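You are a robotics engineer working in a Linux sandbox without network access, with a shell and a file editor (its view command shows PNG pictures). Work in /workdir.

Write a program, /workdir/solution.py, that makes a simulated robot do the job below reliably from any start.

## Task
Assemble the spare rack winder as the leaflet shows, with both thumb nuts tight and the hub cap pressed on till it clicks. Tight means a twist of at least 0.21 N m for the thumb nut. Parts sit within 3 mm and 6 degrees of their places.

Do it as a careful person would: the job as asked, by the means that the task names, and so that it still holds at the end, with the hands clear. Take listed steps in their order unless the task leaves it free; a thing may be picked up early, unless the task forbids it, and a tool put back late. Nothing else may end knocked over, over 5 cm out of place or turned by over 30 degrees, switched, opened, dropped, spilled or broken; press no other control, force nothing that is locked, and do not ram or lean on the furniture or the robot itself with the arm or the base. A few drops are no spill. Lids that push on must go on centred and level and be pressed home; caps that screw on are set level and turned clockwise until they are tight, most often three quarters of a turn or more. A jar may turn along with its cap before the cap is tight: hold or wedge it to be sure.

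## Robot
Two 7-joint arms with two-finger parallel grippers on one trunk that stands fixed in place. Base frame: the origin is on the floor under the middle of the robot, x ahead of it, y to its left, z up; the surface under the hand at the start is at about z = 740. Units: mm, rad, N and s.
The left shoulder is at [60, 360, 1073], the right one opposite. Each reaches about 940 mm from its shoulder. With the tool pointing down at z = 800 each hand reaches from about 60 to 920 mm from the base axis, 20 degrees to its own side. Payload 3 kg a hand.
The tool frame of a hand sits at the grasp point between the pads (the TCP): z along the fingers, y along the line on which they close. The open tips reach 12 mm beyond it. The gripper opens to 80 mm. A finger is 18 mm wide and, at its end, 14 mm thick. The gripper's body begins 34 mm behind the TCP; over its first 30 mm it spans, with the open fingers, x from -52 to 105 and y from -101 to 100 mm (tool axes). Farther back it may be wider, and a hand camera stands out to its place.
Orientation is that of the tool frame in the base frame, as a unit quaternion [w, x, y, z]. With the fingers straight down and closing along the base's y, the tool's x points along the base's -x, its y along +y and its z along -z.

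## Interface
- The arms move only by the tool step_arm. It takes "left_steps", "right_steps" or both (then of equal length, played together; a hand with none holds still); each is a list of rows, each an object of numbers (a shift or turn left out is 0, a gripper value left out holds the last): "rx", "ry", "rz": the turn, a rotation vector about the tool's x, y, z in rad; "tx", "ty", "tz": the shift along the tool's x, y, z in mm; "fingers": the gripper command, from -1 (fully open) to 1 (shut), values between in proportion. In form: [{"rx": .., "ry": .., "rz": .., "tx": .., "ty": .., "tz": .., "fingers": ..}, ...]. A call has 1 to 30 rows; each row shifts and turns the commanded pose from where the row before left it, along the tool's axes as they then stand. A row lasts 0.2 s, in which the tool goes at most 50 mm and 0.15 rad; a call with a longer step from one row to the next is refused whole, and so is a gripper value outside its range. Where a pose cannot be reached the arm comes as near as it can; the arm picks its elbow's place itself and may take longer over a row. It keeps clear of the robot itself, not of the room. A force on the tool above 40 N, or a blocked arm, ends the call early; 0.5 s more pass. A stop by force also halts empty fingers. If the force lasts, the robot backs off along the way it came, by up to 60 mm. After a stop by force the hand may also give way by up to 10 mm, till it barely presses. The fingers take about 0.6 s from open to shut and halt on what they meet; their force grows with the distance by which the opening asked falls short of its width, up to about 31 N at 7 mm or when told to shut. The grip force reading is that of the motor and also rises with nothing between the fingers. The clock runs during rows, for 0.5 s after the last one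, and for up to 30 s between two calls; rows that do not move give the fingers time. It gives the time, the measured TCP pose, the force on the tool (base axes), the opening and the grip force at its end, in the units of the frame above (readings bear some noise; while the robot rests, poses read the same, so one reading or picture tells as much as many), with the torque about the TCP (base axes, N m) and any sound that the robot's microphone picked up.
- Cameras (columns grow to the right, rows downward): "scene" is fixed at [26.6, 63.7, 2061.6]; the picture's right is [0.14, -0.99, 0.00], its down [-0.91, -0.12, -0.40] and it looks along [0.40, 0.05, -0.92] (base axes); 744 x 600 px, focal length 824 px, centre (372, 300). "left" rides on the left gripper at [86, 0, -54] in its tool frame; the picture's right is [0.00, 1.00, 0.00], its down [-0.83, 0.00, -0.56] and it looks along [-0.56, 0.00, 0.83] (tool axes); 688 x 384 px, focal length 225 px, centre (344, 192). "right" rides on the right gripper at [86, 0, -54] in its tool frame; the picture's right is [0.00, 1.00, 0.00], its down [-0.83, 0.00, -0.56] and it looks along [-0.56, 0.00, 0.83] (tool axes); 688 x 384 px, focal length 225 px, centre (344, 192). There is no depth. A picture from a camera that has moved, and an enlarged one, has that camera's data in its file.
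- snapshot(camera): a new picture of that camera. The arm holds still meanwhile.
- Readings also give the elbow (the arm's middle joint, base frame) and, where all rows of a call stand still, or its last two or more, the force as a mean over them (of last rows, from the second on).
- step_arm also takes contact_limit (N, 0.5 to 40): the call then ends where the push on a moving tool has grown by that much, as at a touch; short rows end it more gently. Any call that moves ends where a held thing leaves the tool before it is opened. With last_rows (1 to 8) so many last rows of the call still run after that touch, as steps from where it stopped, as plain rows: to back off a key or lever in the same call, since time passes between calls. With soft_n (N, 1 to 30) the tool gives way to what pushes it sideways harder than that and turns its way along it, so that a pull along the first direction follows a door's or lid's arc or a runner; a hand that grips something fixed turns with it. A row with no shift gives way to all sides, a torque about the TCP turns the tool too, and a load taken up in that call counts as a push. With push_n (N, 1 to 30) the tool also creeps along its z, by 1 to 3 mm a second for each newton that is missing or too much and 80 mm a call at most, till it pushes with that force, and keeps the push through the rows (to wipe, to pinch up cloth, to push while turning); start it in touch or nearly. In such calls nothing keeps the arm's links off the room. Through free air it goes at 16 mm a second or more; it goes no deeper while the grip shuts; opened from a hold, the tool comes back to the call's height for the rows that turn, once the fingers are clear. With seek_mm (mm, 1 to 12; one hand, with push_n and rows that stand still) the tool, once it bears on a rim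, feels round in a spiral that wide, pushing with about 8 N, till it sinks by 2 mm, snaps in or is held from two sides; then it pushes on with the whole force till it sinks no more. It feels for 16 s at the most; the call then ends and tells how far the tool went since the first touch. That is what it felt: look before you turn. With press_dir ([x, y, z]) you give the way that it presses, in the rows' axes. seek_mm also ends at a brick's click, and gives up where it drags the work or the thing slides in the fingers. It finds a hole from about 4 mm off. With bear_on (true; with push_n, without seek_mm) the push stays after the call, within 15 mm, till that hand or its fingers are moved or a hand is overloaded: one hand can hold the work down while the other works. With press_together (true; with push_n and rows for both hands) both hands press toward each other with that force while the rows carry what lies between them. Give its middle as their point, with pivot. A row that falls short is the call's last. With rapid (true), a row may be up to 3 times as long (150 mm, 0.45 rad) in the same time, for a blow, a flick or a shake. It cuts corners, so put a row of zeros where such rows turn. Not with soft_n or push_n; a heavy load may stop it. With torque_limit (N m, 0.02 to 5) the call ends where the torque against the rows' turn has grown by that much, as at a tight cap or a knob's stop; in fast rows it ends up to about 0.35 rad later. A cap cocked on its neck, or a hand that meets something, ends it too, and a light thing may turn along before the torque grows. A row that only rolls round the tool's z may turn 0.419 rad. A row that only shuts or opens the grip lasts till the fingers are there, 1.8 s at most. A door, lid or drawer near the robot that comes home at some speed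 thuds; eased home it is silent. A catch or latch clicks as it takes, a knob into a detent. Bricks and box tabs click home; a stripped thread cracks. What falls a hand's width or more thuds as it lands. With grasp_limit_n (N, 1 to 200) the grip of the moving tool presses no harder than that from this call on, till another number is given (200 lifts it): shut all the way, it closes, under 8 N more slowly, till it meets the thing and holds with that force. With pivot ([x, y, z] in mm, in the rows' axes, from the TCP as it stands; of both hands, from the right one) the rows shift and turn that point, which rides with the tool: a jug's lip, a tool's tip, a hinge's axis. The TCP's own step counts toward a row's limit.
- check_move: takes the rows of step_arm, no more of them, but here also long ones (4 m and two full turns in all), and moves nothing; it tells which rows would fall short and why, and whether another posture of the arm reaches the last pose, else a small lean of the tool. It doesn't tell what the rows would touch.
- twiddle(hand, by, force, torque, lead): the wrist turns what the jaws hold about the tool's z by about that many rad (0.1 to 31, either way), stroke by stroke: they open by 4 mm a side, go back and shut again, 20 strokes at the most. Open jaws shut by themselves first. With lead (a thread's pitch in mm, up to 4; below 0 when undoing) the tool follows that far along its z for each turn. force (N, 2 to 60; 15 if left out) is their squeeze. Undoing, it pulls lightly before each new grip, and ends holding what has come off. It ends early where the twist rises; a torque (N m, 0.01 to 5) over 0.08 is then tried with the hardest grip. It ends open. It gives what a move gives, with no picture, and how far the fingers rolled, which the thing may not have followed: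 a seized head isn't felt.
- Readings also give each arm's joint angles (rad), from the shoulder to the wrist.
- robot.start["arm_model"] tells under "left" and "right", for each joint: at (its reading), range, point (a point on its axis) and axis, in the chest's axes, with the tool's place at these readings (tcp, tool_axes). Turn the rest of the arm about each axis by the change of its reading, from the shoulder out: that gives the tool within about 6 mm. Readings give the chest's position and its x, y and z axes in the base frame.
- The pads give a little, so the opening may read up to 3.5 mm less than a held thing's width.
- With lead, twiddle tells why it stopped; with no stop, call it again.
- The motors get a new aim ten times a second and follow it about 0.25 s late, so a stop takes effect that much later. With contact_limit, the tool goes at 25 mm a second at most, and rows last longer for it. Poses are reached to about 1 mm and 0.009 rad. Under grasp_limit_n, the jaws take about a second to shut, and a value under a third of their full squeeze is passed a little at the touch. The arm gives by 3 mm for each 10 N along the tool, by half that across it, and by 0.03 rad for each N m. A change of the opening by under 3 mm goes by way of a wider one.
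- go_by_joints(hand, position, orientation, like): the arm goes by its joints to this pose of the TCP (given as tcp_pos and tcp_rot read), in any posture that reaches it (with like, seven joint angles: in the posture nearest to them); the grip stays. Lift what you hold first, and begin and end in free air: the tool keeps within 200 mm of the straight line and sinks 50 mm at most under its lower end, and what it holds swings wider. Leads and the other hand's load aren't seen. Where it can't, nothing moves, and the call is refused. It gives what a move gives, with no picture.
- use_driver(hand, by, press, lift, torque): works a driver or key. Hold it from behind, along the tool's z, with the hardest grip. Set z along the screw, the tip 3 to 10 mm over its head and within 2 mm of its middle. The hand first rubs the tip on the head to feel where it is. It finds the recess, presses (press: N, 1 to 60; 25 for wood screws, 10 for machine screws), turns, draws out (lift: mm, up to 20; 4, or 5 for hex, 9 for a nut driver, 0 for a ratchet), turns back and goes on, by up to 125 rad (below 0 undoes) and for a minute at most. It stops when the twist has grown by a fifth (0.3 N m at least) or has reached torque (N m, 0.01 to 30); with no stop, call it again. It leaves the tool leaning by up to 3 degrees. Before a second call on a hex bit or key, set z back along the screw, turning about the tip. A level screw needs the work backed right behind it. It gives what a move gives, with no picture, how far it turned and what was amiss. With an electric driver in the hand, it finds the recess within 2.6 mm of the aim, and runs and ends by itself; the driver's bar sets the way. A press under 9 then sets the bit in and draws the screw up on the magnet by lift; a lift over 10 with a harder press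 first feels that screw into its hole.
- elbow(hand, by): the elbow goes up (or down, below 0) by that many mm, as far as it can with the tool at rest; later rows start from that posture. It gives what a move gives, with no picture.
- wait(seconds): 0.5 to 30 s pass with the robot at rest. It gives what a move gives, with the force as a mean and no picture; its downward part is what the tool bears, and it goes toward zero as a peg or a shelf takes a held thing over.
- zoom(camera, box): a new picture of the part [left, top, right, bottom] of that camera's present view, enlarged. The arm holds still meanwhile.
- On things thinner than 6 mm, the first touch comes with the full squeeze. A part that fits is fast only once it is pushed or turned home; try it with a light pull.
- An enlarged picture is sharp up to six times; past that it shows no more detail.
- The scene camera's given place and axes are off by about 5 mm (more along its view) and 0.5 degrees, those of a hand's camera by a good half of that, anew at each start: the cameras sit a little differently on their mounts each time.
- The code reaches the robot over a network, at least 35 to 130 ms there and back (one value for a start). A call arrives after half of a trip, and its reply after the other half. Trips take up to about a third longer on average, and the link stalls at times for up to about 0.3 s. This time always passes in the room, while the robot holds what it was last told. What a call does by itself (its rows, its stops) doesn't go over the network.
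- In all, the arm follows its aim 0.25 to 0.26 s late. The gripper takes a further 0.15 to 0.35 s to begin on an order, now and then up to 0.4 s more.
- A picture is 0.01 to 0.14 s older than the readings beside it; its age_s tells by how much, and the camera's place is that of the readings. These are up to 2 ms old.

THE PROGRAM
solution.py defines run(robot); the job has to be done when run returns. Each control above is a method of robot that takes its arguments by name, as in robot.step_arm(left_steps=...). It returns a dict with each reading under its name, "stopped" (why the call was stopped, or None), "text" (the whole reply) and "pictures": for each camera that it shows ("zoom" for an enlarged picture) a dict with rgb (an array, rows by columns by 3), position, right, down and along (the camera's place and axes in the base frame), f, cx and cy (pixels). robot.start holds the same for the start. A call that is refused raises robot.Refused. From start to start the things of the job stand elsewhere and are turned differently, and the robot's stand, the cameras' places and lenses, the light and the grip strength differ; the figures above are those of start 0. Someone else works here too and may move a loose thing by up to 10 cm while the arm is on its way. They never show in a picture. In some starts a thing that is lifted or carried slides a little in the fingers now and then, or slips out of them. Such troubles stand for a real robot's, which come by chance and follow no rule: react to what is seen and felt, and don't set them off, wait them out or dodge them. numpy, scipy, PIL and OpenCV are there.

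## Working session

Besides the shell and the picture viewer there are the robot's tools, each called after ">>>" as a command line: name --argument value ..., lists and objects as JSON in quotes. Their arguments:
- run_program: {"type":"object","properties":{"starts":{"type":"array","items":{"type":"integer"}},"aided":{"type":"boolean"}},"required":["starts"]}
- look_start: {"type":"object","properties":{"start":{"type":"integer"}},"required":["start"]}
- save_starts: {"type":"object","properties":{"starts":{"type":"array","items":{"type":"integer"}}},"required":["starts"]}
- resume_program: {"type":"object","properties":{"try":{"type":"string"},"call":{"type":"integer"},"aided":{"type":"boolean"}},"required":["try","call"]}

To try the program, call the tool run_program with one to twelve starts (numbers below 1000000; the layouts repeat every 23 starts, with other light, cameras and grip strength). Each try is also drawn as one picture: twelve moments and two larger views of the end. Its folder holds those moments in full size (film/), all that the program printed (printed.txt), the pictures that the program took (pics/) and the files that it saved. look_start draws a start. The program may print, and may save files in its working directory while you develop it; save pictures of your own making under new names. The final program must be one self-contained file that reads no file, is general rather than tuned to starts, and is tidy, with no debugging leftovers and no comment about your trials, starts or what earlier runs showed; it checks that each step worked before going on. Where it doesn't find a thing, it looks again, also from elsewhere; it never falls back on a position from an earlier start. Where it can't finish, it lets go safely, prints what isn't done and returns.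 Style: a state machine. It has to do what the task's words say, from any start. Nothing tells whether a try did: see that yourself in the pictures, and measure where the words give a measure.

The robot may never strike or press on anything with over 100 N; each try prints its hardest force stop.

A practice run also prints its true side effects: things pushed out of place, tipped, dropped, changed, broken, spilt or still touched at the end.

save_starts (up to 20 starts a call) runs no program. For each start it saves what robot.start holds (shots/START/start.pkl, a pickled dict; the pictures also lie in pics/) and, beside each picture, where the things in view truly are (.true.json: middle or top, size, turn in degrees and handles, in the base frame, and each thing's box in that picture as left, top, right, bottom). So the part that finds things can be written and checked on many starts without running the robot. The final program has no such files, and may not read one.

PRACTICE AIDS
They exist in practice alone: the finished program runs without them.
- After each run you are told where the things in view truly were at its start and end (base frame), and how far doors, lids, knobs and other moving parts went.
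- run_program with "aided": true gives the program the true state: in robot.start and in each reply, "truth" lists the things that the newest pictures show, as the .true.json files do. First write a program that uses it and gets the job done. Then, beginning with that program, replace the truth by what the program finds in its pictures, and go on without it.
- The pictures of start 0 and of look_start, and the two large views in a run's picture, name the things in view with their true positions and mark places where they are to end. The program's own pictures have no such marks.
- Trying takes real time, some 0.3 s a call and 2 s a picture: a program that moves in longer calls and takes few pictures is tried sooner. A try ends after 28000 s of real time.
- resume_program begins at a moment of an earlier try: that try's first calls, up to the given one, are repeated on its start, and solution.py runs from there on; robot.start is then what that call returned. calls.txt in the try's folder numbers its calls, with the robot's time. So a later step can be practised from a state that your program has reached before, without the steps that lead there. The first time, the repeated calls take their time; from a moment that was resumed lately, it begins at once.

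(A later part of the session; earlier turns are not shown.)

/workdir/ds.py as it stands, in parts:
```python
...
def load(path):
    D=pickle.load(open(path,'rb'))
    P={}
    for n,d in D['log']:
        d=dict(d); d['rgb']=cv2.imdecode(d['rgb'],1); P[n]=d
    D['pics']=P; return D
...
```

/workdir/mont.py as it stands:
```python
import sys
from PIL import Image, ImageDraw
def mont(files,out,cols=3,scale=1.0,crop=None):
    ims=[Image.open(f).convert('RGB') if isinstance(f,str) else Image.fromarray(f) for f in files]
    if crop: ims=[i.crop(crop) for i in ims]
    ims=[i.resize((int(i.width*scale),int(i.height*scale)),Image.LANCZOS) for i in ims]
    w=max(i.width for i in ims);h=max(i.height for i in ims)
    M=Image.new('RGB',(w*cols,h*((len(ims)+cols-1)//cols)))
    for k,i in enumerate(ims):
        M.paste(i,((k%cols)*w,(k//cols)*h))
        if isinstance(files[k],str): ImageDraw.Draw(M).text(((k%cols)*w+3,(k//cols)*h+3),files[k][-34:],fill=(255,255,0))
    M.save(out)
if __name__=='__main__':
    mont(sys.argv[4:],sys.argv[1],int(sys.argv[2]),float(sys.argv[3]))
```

View /workdir/start0/pics/000_scene.png

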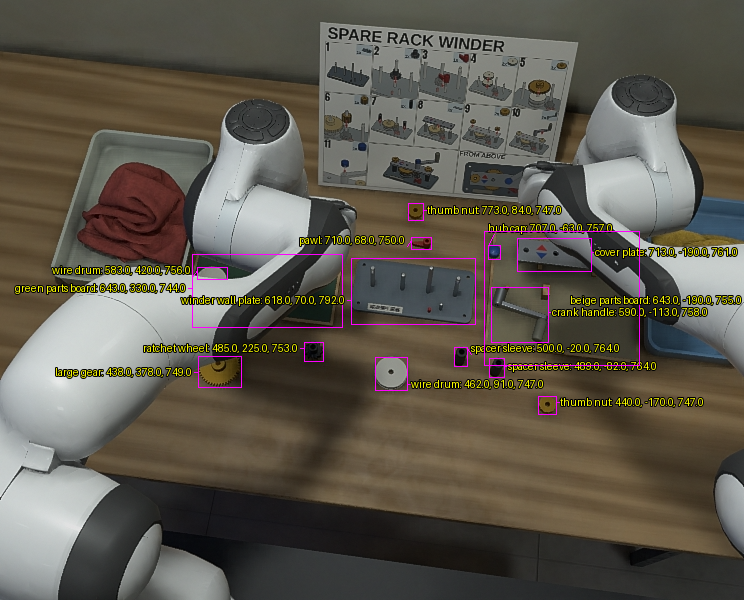

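```bash
cd /workdir && cat e4.py; ls runs; ls runs/016_start0; tail -50 runs/016_start0/printed.txt; cat shots/0/pics/000_scene.true.json | head -c 3500
```

```text
def run(robot):
    b=Bot(robot)
    T=robot.start['truth']
    cv=[t for t in T if t['name']=='cover plate'][0]['centre']
    PX,PY=cv[0]-95,cv[1]+260
    def both(L,Rr):
        rl=b.rows(*b.pose('left'),np.array(L[0],float),L[1]); rr=b.rows(*b.pose('right'),np.array(Rr[0],float),Rr[1])
        n=max(len(rl),len(rr))+1
        rl+=[{'tx':0.}]*(n-len(rl)); rr+=[{'tx':0.}]*(n-len(rr))
        b.call('step_arm',left_steps=rl,right_steps=rr)
    def keep(name,p,ex=None):
        d=dict(p); d['rgb']=cv2.imencode('.png',p['rgb'])[1]; d['state']={k:v for k,v in b.last.items() if k not in('pictures','text','arm_model','truth')}; d['extra']=ex
        b.log.append((name,d))
    b.keep=keep
    k=0
    for x,z,pit,yl,yr in ((PX-90,940,25,330,-110),(PX-90,940,25,110,-330),(PX+50,930,0,110,-330),(PX+50,930,0,330,-110)):
        both(([x,PY+yl,z],down(0,pit)),([x,PY+yr,z],down(0,pit)))
        b.snap('left','sv%d_left'%k); b.snap('right','sv%d_right'%k); k+=1
    park={'left':[450,450,1000],'right':[450,-450,1000]}
    def go(h,p,R): b.move(h,p,R,verbose=False,hold=2)
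    def view(h,P,yaw,ang,z,rad,name,pitch=0):
        R=down(yaw,pitch); P=np.array(P,float)
        cz=z+(R@[86,0,-54])[2]
        C=P+Rz(np.radians(yaw))@[-(cz-P[2])*np.tan(np.radians(ang)),0,cz-P[2]]
        go(h,C-R@[86,0,-54],R); b.zoom(h,P,rad,name)
    rng=np.random.default_rng(int(robot.start['left_tcp_pos'][0]*10))
    parts=[(k,t) for k,t in enumerate(T) if 'size' in t and not any(w in t['name'] for w in('board','wall','tub'))]
    sel=[(k,t) for k,t in parts if t['tilt'] or 'crank' in t['name']]
    rest=[x for x in parts if x not in sel]
    sel+=[rest[i] for i in rng.permutation(len(rest))[:max(2,6-len(sel))]]
    hp=['left','right'][rng.integers(2)]
    for h,o in (('left','right'),('right','left')):
        go(o,park[o],down())
        if h==hp:
            for i,(yaw,ang,pitch) in enumerate([(-65,35,0),(0,15,15),(65,35,0)]):
                view(h,[PX,PY,780],yaw,ang,890,95,'plate_%s%d'%(h,i),pitch)
        for k,t in sel:
            n=t['name'].replace(' ','_')
            if (t['centre'][1]>0)!=(h=='left'): continue
            rad=max(t['size'])*0.6+12
            if 'cover' in n: rad=70
            far=np.hypot(t['centre'][0]-60,abs(t['centre'][1])-360)>770
            for j,(yaw,ang) in enumerate([(-30,50 if far else 20),(30,50 if far else 45)]):
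                view(h,t['centre'],yaw,ang,865,rad,'%s%d_%d_%s'%(n,k,j,h))
    pickle.dump(dict(truth=T,plate=(PX,PY),log=b.log),open('data.pkl','wb'))
001_start0
004_start0
005_start0
006_start0
007_start24
007_start25
007_start26
007_start27
007_start28
007_start29
007_start30
007_start34
007_start35
007_start42
007_start44
007_start45
008_start0
009_start0
009_start24
010_start0
011_start0
012_start0
013_start0
014_start0
015_start0
016_start0
calls.txt
film
film.png
my_cap_a.pkl
my_cap_a.png
my_cap_b.pkl
my_cap_b.png
my_cap_c.pkl
my_cap_c.png
my_cap_d.pkl
my_cap_d.png
my_cap_e.pkl
my_cap_e.png
my_crank_a.pkl
my_crank_a.png
my_crank_b.pkl
my_crank_b.png
my_crank_c.pkl
my_crank_c.png
my_crank_d.pkl
my_crank_d.png
my_crank_e.pkl
my_crank_e.png
my_crank_f.pkl
my_crank_f.png
my_crank_g.pkl
my_crank_g.png
my_crank_h.pkl
my_crank_h.png
my_pl0.pkl
my_pl0.png
my_pl1.pkl
my_pl1.png
my_pl2.pkl
my_pl2.png
my_pl3.pkl
my_pl3.png
pics
printed.txt
solution.py
  plate [617.7   70.32 740.  ] tilt [0. 0.] yaw -90.0 0.4145457970148367
crank [24.51  1.09 64.76] tilt [ 1.34 -2.4 ] yaw -131.0 0.265165379900994
  settle 3 [ 0.91  1.18 -0.18] [ 0.07 -0.15 -0.15]
hub right t 463.2 p [616.   44.8 835.5] F [-0.8  0.2 -0.8] T [0.   0.01 0.01] op 34.1 0.0  {}
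grip right t 464.4 p [616.5  44.6 834.9] F [-1.8  1.9 -0.2] T [0.02 0.03 0.01] op 19.5 30.9  {}
turned right t 468.0 p [617.2  44.1 835.3] F [ 3.8 -0.8  1.1] T [ 0.   -0.11 -0.01] op 19.5 30.5  {}
release right t 469.7 p [616.2  44.8 835.3] F [ 0.2 -0.6 -0.6] T [-0.04 -0.01 -0.04] op 32.4 0.1  {}
[]
crank [25.25 -0.43 63.1 ] tilt [1.79 1.01] yaw 42.1 0.6578833852639495
  plate [617.6   69.77 740.  ] tilt [0. 0.] yaw -90.3 0.47232491530404425
===== cap
found [707.   -62.78 749.52] tilt [0.36 0.94] yaw -0.3 0.8985846268389698
  settle 3 [-0.01  0.36 -0.59] [-0.11  0.23  0.23]
down right t 490.9 p [706.3 -63.2 765.3] F [-0.7 -0.2 -0.4] T [-0.03  0.    0.02] op 42.5 0.0  {}
grip right t 492.6 p [706.3 -63.3 765.3] F [0.6 0.  0.6] T [ 0.03 -0.01 -0.03] op 19.5 30.5  {}
lift right t 495.4 p [708.7 -62.  920.5] F [ 0.7 -0.1 -0.6] T [-0.01  0.   -0.02] op 19.5 30.9  {}
in hand [ 0.67 -0.56 -0.02] tilt [-1.56 -1.  ] yaw 0.2 0.6469080804673991
  settle 3 [ 0.24 -0.23 -0.68] [0.17 0.17 0.23]
in hand [-0.21  0.06  0.15] tilt [ 0.02 -0.21] yaw -0.2 0.677984742304542
  settle 3 [ 0.26 -0.17  0.07] [-0.05  0.15 -0.34]
start [ -0.22   0.19 106.93]
    [  0.88   0.39 104.83] [-0.6  0.3  0.3] ['stops so far: 2, the hardest at 47 N']
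    [  1.04   0.52 104.43] [1.9 0.2 3.2] ['stops so far: 2, the hardest at 47 N']
    [  1.41   1.02 104.23] [-2.  -0.1  6.9] ['stops so far: 2, the hardest at 47 N']
    [  1.94   1.45 104.03] [-0.3 -1.2 10.1] ['stops so far: 2, the hardest at 47 N']
    [  2.31   1.71 104.23] [ 1.1  0.7 10.7] ['stops so far: 2, the hardest at 47 N']
    [  2.64   1.78 103.93] [ 1.4 -1.7 12.8] ['stops so far: 2, the hardest at 47 N']
    [  2.67   1.91 103.83] [ 2.3 -1.3 15.1] ['stops so far: 2, the hardest at 47 N']
    [  3.44   1.71 102.93] [ 0.7 -0.7 14.6] ['stops so far: 2, the hardest at 47 N']
    [ 1.55  0.55 97.53] [ 0.7 -1.4  3.6] ['stops so far: 2, the hardest at 47 N']
    [ 1.31  0.35 95.43] [-1.5 -2.8  7.3] ['stops so far: 2, the hardest at 47 N']
    [ 1.31  0.35 95.33] [-1.5 -3.6 10.7] ['stops so far: 2, the hardest at 47 N']
    [ 1.24  0.48 95.13] [-3.1 -3.3 11.9] ['stops so far: 2, the hardest at 47 N']
    [ 1.04  0.58 94.93] [-3.4 -4.7 13.6] ['stops so far: 2, the hardest at 47 N']
    [ 0.74  0.58 94.83] [-3.1 -4.8 13.3] ['stops so far: 2, the hardest at 47 N']
    [ 0.51  0.65 94.43] [-6.8 -6.5 16.3] ['stops so far: 2, the hardest at 47 N']
    [ 0.41  0.75 93.93] [-7.2 -7.4 17. ] ['stops so far: 2, the hardest at 47 N']
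    [ 0.01  0.78 93.13] [-6.8 -5.5 17.9] ['heard: snap', 'stops so far: 2, the hardest at 47 N']
    [ 0.01  0.78 93.13] [-8.  -7.8 20.4] ['stops so far: 2, the hardest at 47 N']
    [ 0.01  0.78 93.13] [-8.2 -7.1 22.3] ['stops so far: 2, the hardest at 47 N']
    [ 0.41  0.81 92.23] [-8.6 -5.5 23.3] ['stops so far: 2, the hardest at 47 N']
    [ 0.37  0.81 92.23] [-6.  -5.9 23.7] ['stops so far: 2, the hardest at 47 N']
    [ 0.47  0.91 92.13] [-7.3 -6.4 24.3] ['stops so far: 2, the hardest at 47 N']
    [ 0.57  0.91 91.73] [-7.5 -5.9 26.1] ['stops so far: 2, the hardest at 47 N']
    [ 0.57  0.81 91.83] [-7.  -6.8 26.5] ['stops so far: 2, the hardest at 47 N']
{'stopped': None, 'clock': 536.7, 'chest position': [-0.6, -0.2, 1072.9], 'chest axes': [[1.0, 0.0, 0.0007], [0.0, 1.0, 0.0002], [-0.0007, -0.0002, 1.0]], 'stops so far': '2, the hardest at 47 N', 'pictures': {}}
in hand [0.57 0.03 1.14] tilt [3.37 0.04] yaw 0.0 0.5485613425327571
release right t 539.0 p [617.2  45.2 847.5] F [ 0.   0.4 -0.4] T [-0.01 -0.02  0.  ] op 39.5 0.1  {}
['stops so far: 2, the hardest at 47 N']
  plate [616.97  70.16 740.  ] tilt [0. 0.] yaw -91.0 0.43399574785859824
{"time_s": 0.0, "things": [{"name": "wire drum", "centre": [583.0, 420.0, 756.0], "size": [54.0, 54.0, 14.0], "yaw": -90.0, "tilt": 0, "foot_top_z": [749.0, 763.0], "box": [197, 267, 227, 279]}, {"name": "wire drum", "centre": [462.0, 91.0, 747.0], "size": [54.0, 54.0, 14.0], "yaw": -70.0, "tilt": 0, "foot_top_z": [740.0, 754.0], "box": [375, 357, 407, 390]}, {"name": "large gear", "centre": [438.0, 378.0, 749.0], "size": [65.0, 65.0, 19.0], "yaw": 172.0, "tilt": 0, "foot_top_z": [740.0, 759.0], "box": [198, 356, 241, 387]}, {"name": "ratchet wheel", "centre": [485.0, 225.0, 753.0], "size": [30.0, 30.0, 26.0], "yaw": -115.0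, "tilt": 0, "foot_top_z": [740.0, 766.0], "box": [304, 342, 323, 361]}, {"name": "small gear", "centre": [667.0, 339.0, 759.0], "size": [23.0, 23.0, 20.0], "yaw": 50.0, "tilt": 0, "foot_top_z": [749.0, 769.0]}, {"name": "pawl", "centre": [710.0, 68.0, 750.0], "size": [35.0, 14.0, 20.0], "yaw": -88.0, "tilt": 0, "foot_top_z": [740.0, 760.0], "box": [411, 237, 431, 249]}, {"name": "spacer sleeve", "centre": [500.0, -20.0, 764.0], "size": [18.0, 18.0, 47.0], "yaw": 40.0, "tilt": 0, "foot_top_z": [740.0, 787.0], "box": [454, 347, 467, 366]}, {"name": "spacer sleeve", "centre": [489.0, -82.0, 764.0], "size": [18.0, 18.0, 47.0], "yaw": -28.0, "tilt": 0, "foot_top_z": [740.0, 787.0], "box": [489, 358, 504, 377]}, {"name": "cover plate", "centre": [713.0, -190.0, 761.0], "size": [172.0, 44.0, 8.0], "yaw": -90.0, "tilt": 0, "foot_top_z": [757.0, 765.0], "box": [517, 238, 591, 271]}, {"name": "crank handle", "centre": [590.0, -113.0, 758.0], "size": [99.0, 20.0, 70.0], "yaw": -101.0, "tilt": 90, "foot_top_z": [748.0, 769.0], "box": [491, 287, 548, 342]}, {"name": "thumb nut", "centre": [773.0, 84.0, 747.0], "size": [28.0, 28.0, 15.0], "yaw": 169.0, "tilt": 0, "foot_top_z": [740.0, 755.0], "box": [408, 203, 423, 220]}, {"name": "thumb nut", "centre": [440.0, -170.0, 747.0], "size": [28.0, 28.0, 15.0], "yaw": -66.0, "tilt": 0, "foot_top_z": [740.0, 755.0], "box": [538, 396, 556, 414]}, {"name": "hub cap", "centre": [707.0, -63.0, 757.0], "size": [21.0, 21.0, 16.0], "yaw": 68.0, "tilt": 0, "foot_top_z": [749.0, 765.0], "box": [488, 245, 500, 259]}, {"name": "beige parts board", "centre": [643.0, -190.0, 755.0], "size": [260.0, 220.0, 31.0], "yaw": -90.0, "tilt": 0, "foot_top_z": [740.0, 771.0], "box": [484, 231, 639, 365]}, {"name": "green parts board", "centre": [643.0, 330.0, 744.0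], "size": [260.0, 220.0, 9.0], "yaw": -90.0, "tilt": 0, "foot_top_z": [740.0, 749.0], "box": [192, 254, 342, 327]}, {"name": "winder wall plate", "centre": [618.0, 70.0, 792.0], "size": [210.0, 100.0, 104.0], "yaw": -90.0, "tilt": 0, "foot_top_z": [740.0, 844.0], "box": [351, 258, 475, 324]}]}
```

```bash
cd /workdir && ls -t v | head -80; ls runs/001_start0 runs/001_start0/pics | head -60; ls shots; cat runs/016_start0/calls.txt | tail -30 | cut -c1-200
```

```text
m2.png
m1.png
m.png
a.png
b.png
hand.png
toprect.png
leaf.png
c.png
runs/001_start0:
calls.txt
film
film.png
my_a.png
my_all.png
my_b.png
my_c.png
my_d.png
my_e.png
my_f.png
my_plate.png
pics
printed.txt
solution.py

runs/001_start0/pics:
000_left.json
000_left.png
000_right.json
000_right.png
000_scene.json
000_scene.png
001_zoom.json
001_zoom.png
002_zoom.json
002_zoom.png
003_zoom.json
003_zoom.png
004_zoom.json
004_zoom.png
005_zoom.json
005_zoom.png
006_zoom.json
006_zoom.png
007_zoom.json
007_zoom.png
008_zoom.json
008_zoom.png
0
1
10
11
12
13
14
15
16
17
18
19
2
20
21
22
23
27
29
3
4
46
5
50
52
6
7
8
9
364 508.0 s step_arm
365 509.2 s step_arm
366 510.4 s step_arm
367 511.6 s step_arm
368 512.8 s step_arm
369 514.0 s step_arm
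370 515.2 s step_arm
371 516.4 s step_arm
372 517.5 s step_arm
373 518.7 s step_arm
374 519.9 s step_arm
375 521.1 s step_arm
376 522.3 s step_arm
377 523.5 s step_arm
378 524.7 s step_arm
379 525.9 s step_arm
380 527.1 s step_arm
381 528.3 s step_arm
382 529.5 s step_arm
383 530.7 s step_arm
384 531.9 s step_arm
385 533.1 s step_arm
386 534.3 s step_arm
387 535.5 s step_arm
388 536.7 s step_arm
389 536.8 s zoom
390 539.0 s step_arm
391 540.7 s step_arm
392 541.9 s step_arm
393 542.0 s zoom
```

View /workdir/v/leaf.png

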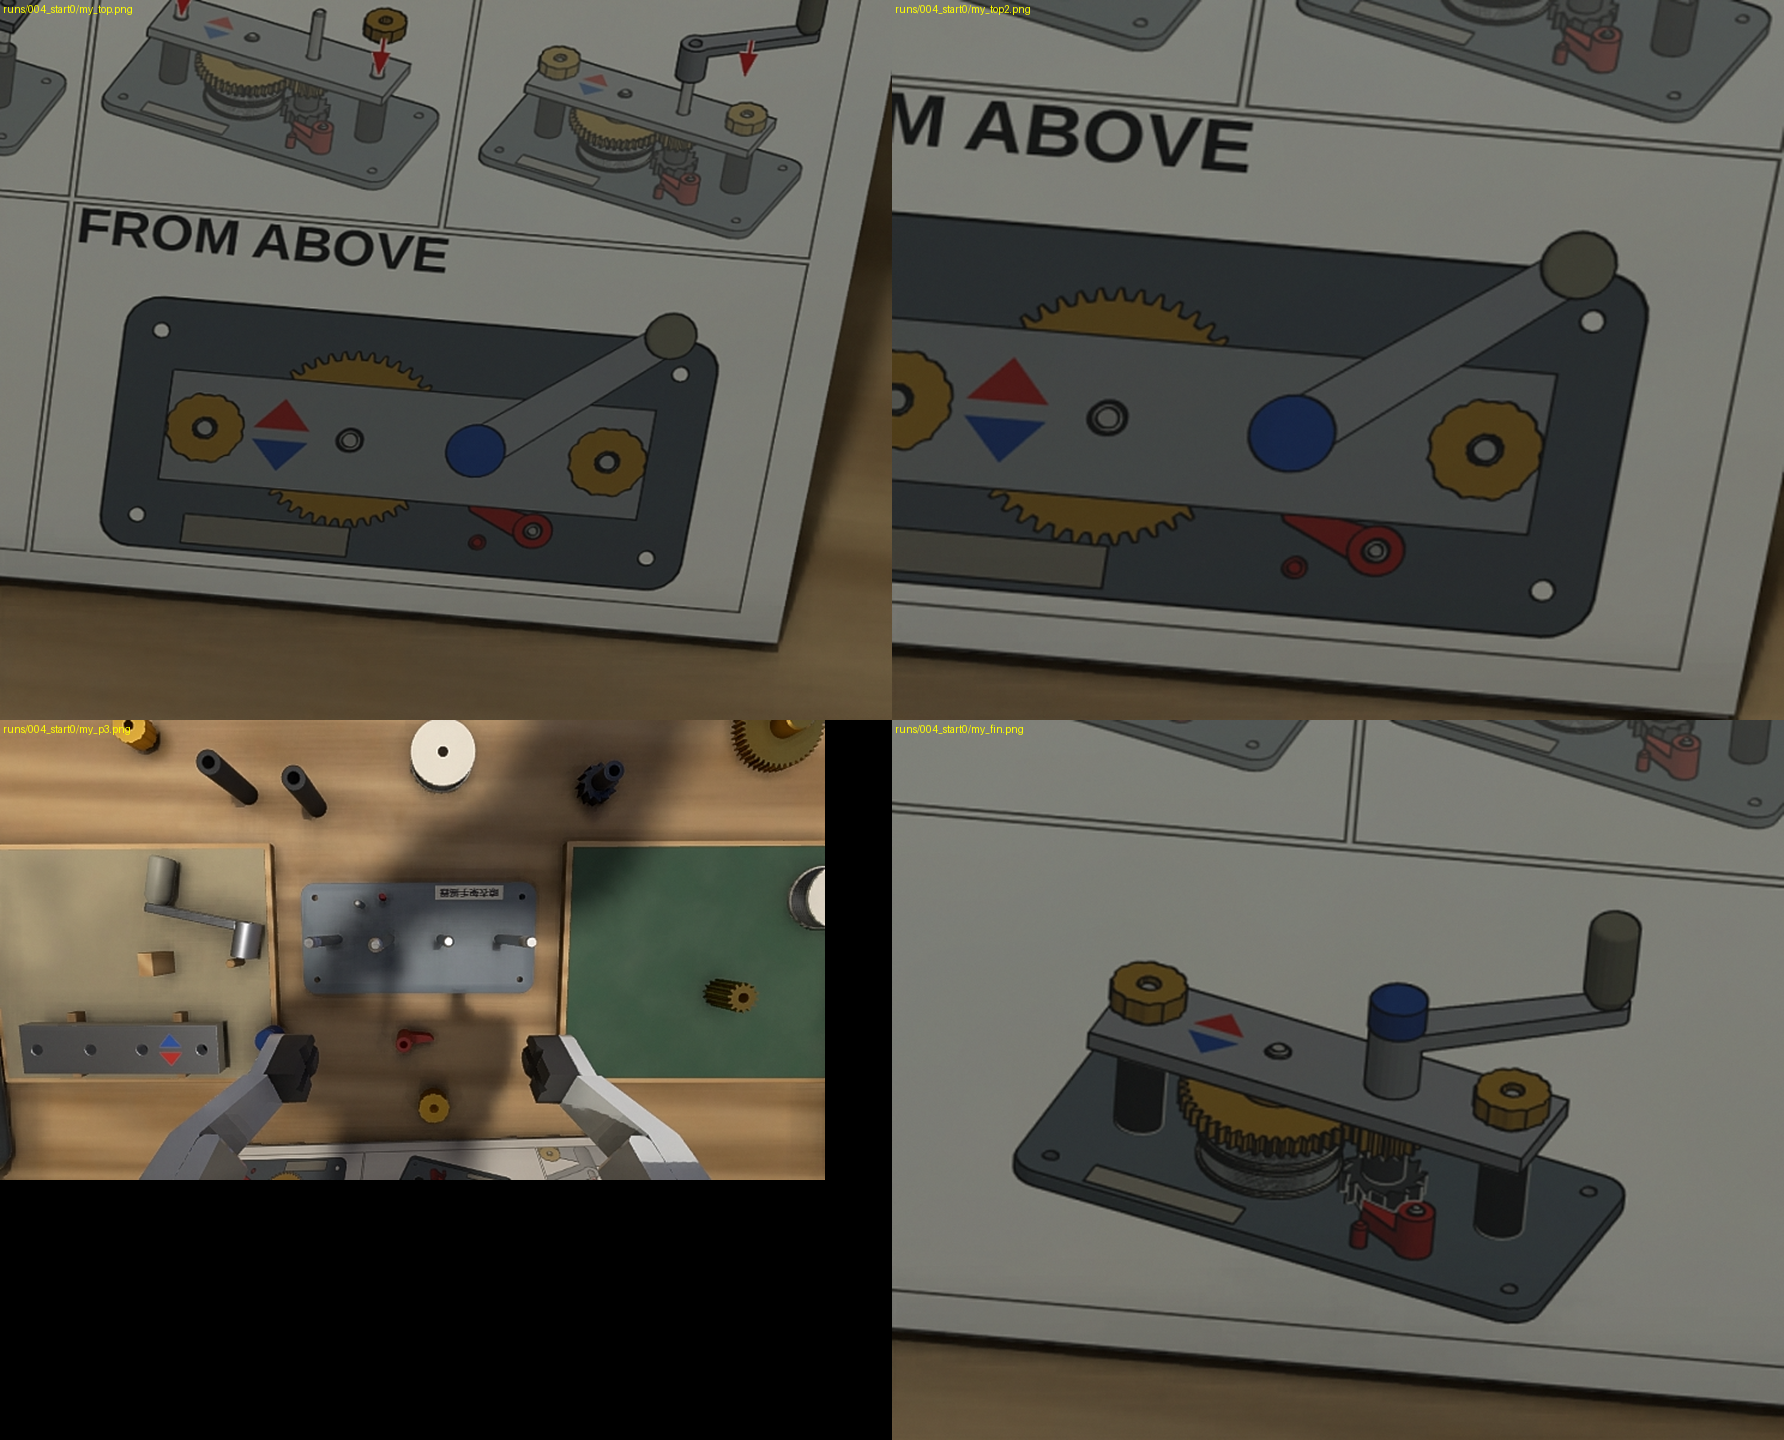

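```bash
cd /workdir && python mont.py v/m.png 4 0.62 $(for i in 0 1 2 3 4 5 6 7 8 9 10 11; do echo shots/$i/pics/000_scene.png; done) && python - <<'E'
import json
for i in range(23):
    d=json.load(open(f'/workdir/shots/{i}/pics/000_scene.true.json'))['things']
    print(i,[ (t['name'][:9],t['centre'][:2]) for t in d if 'wall' in t['name']], sorted(set(t['name'] for t in d if 'size' not in t or any(w in t['name'] for w in ('tub','shirt','leaf'))))) if i<3 else None
E
```

```text
0 [('winder wa', [618.0, 70.0])] []
1 [('winder wa', [618.0, 20.0])] []
2 [] ['yellow t-shirt']
```

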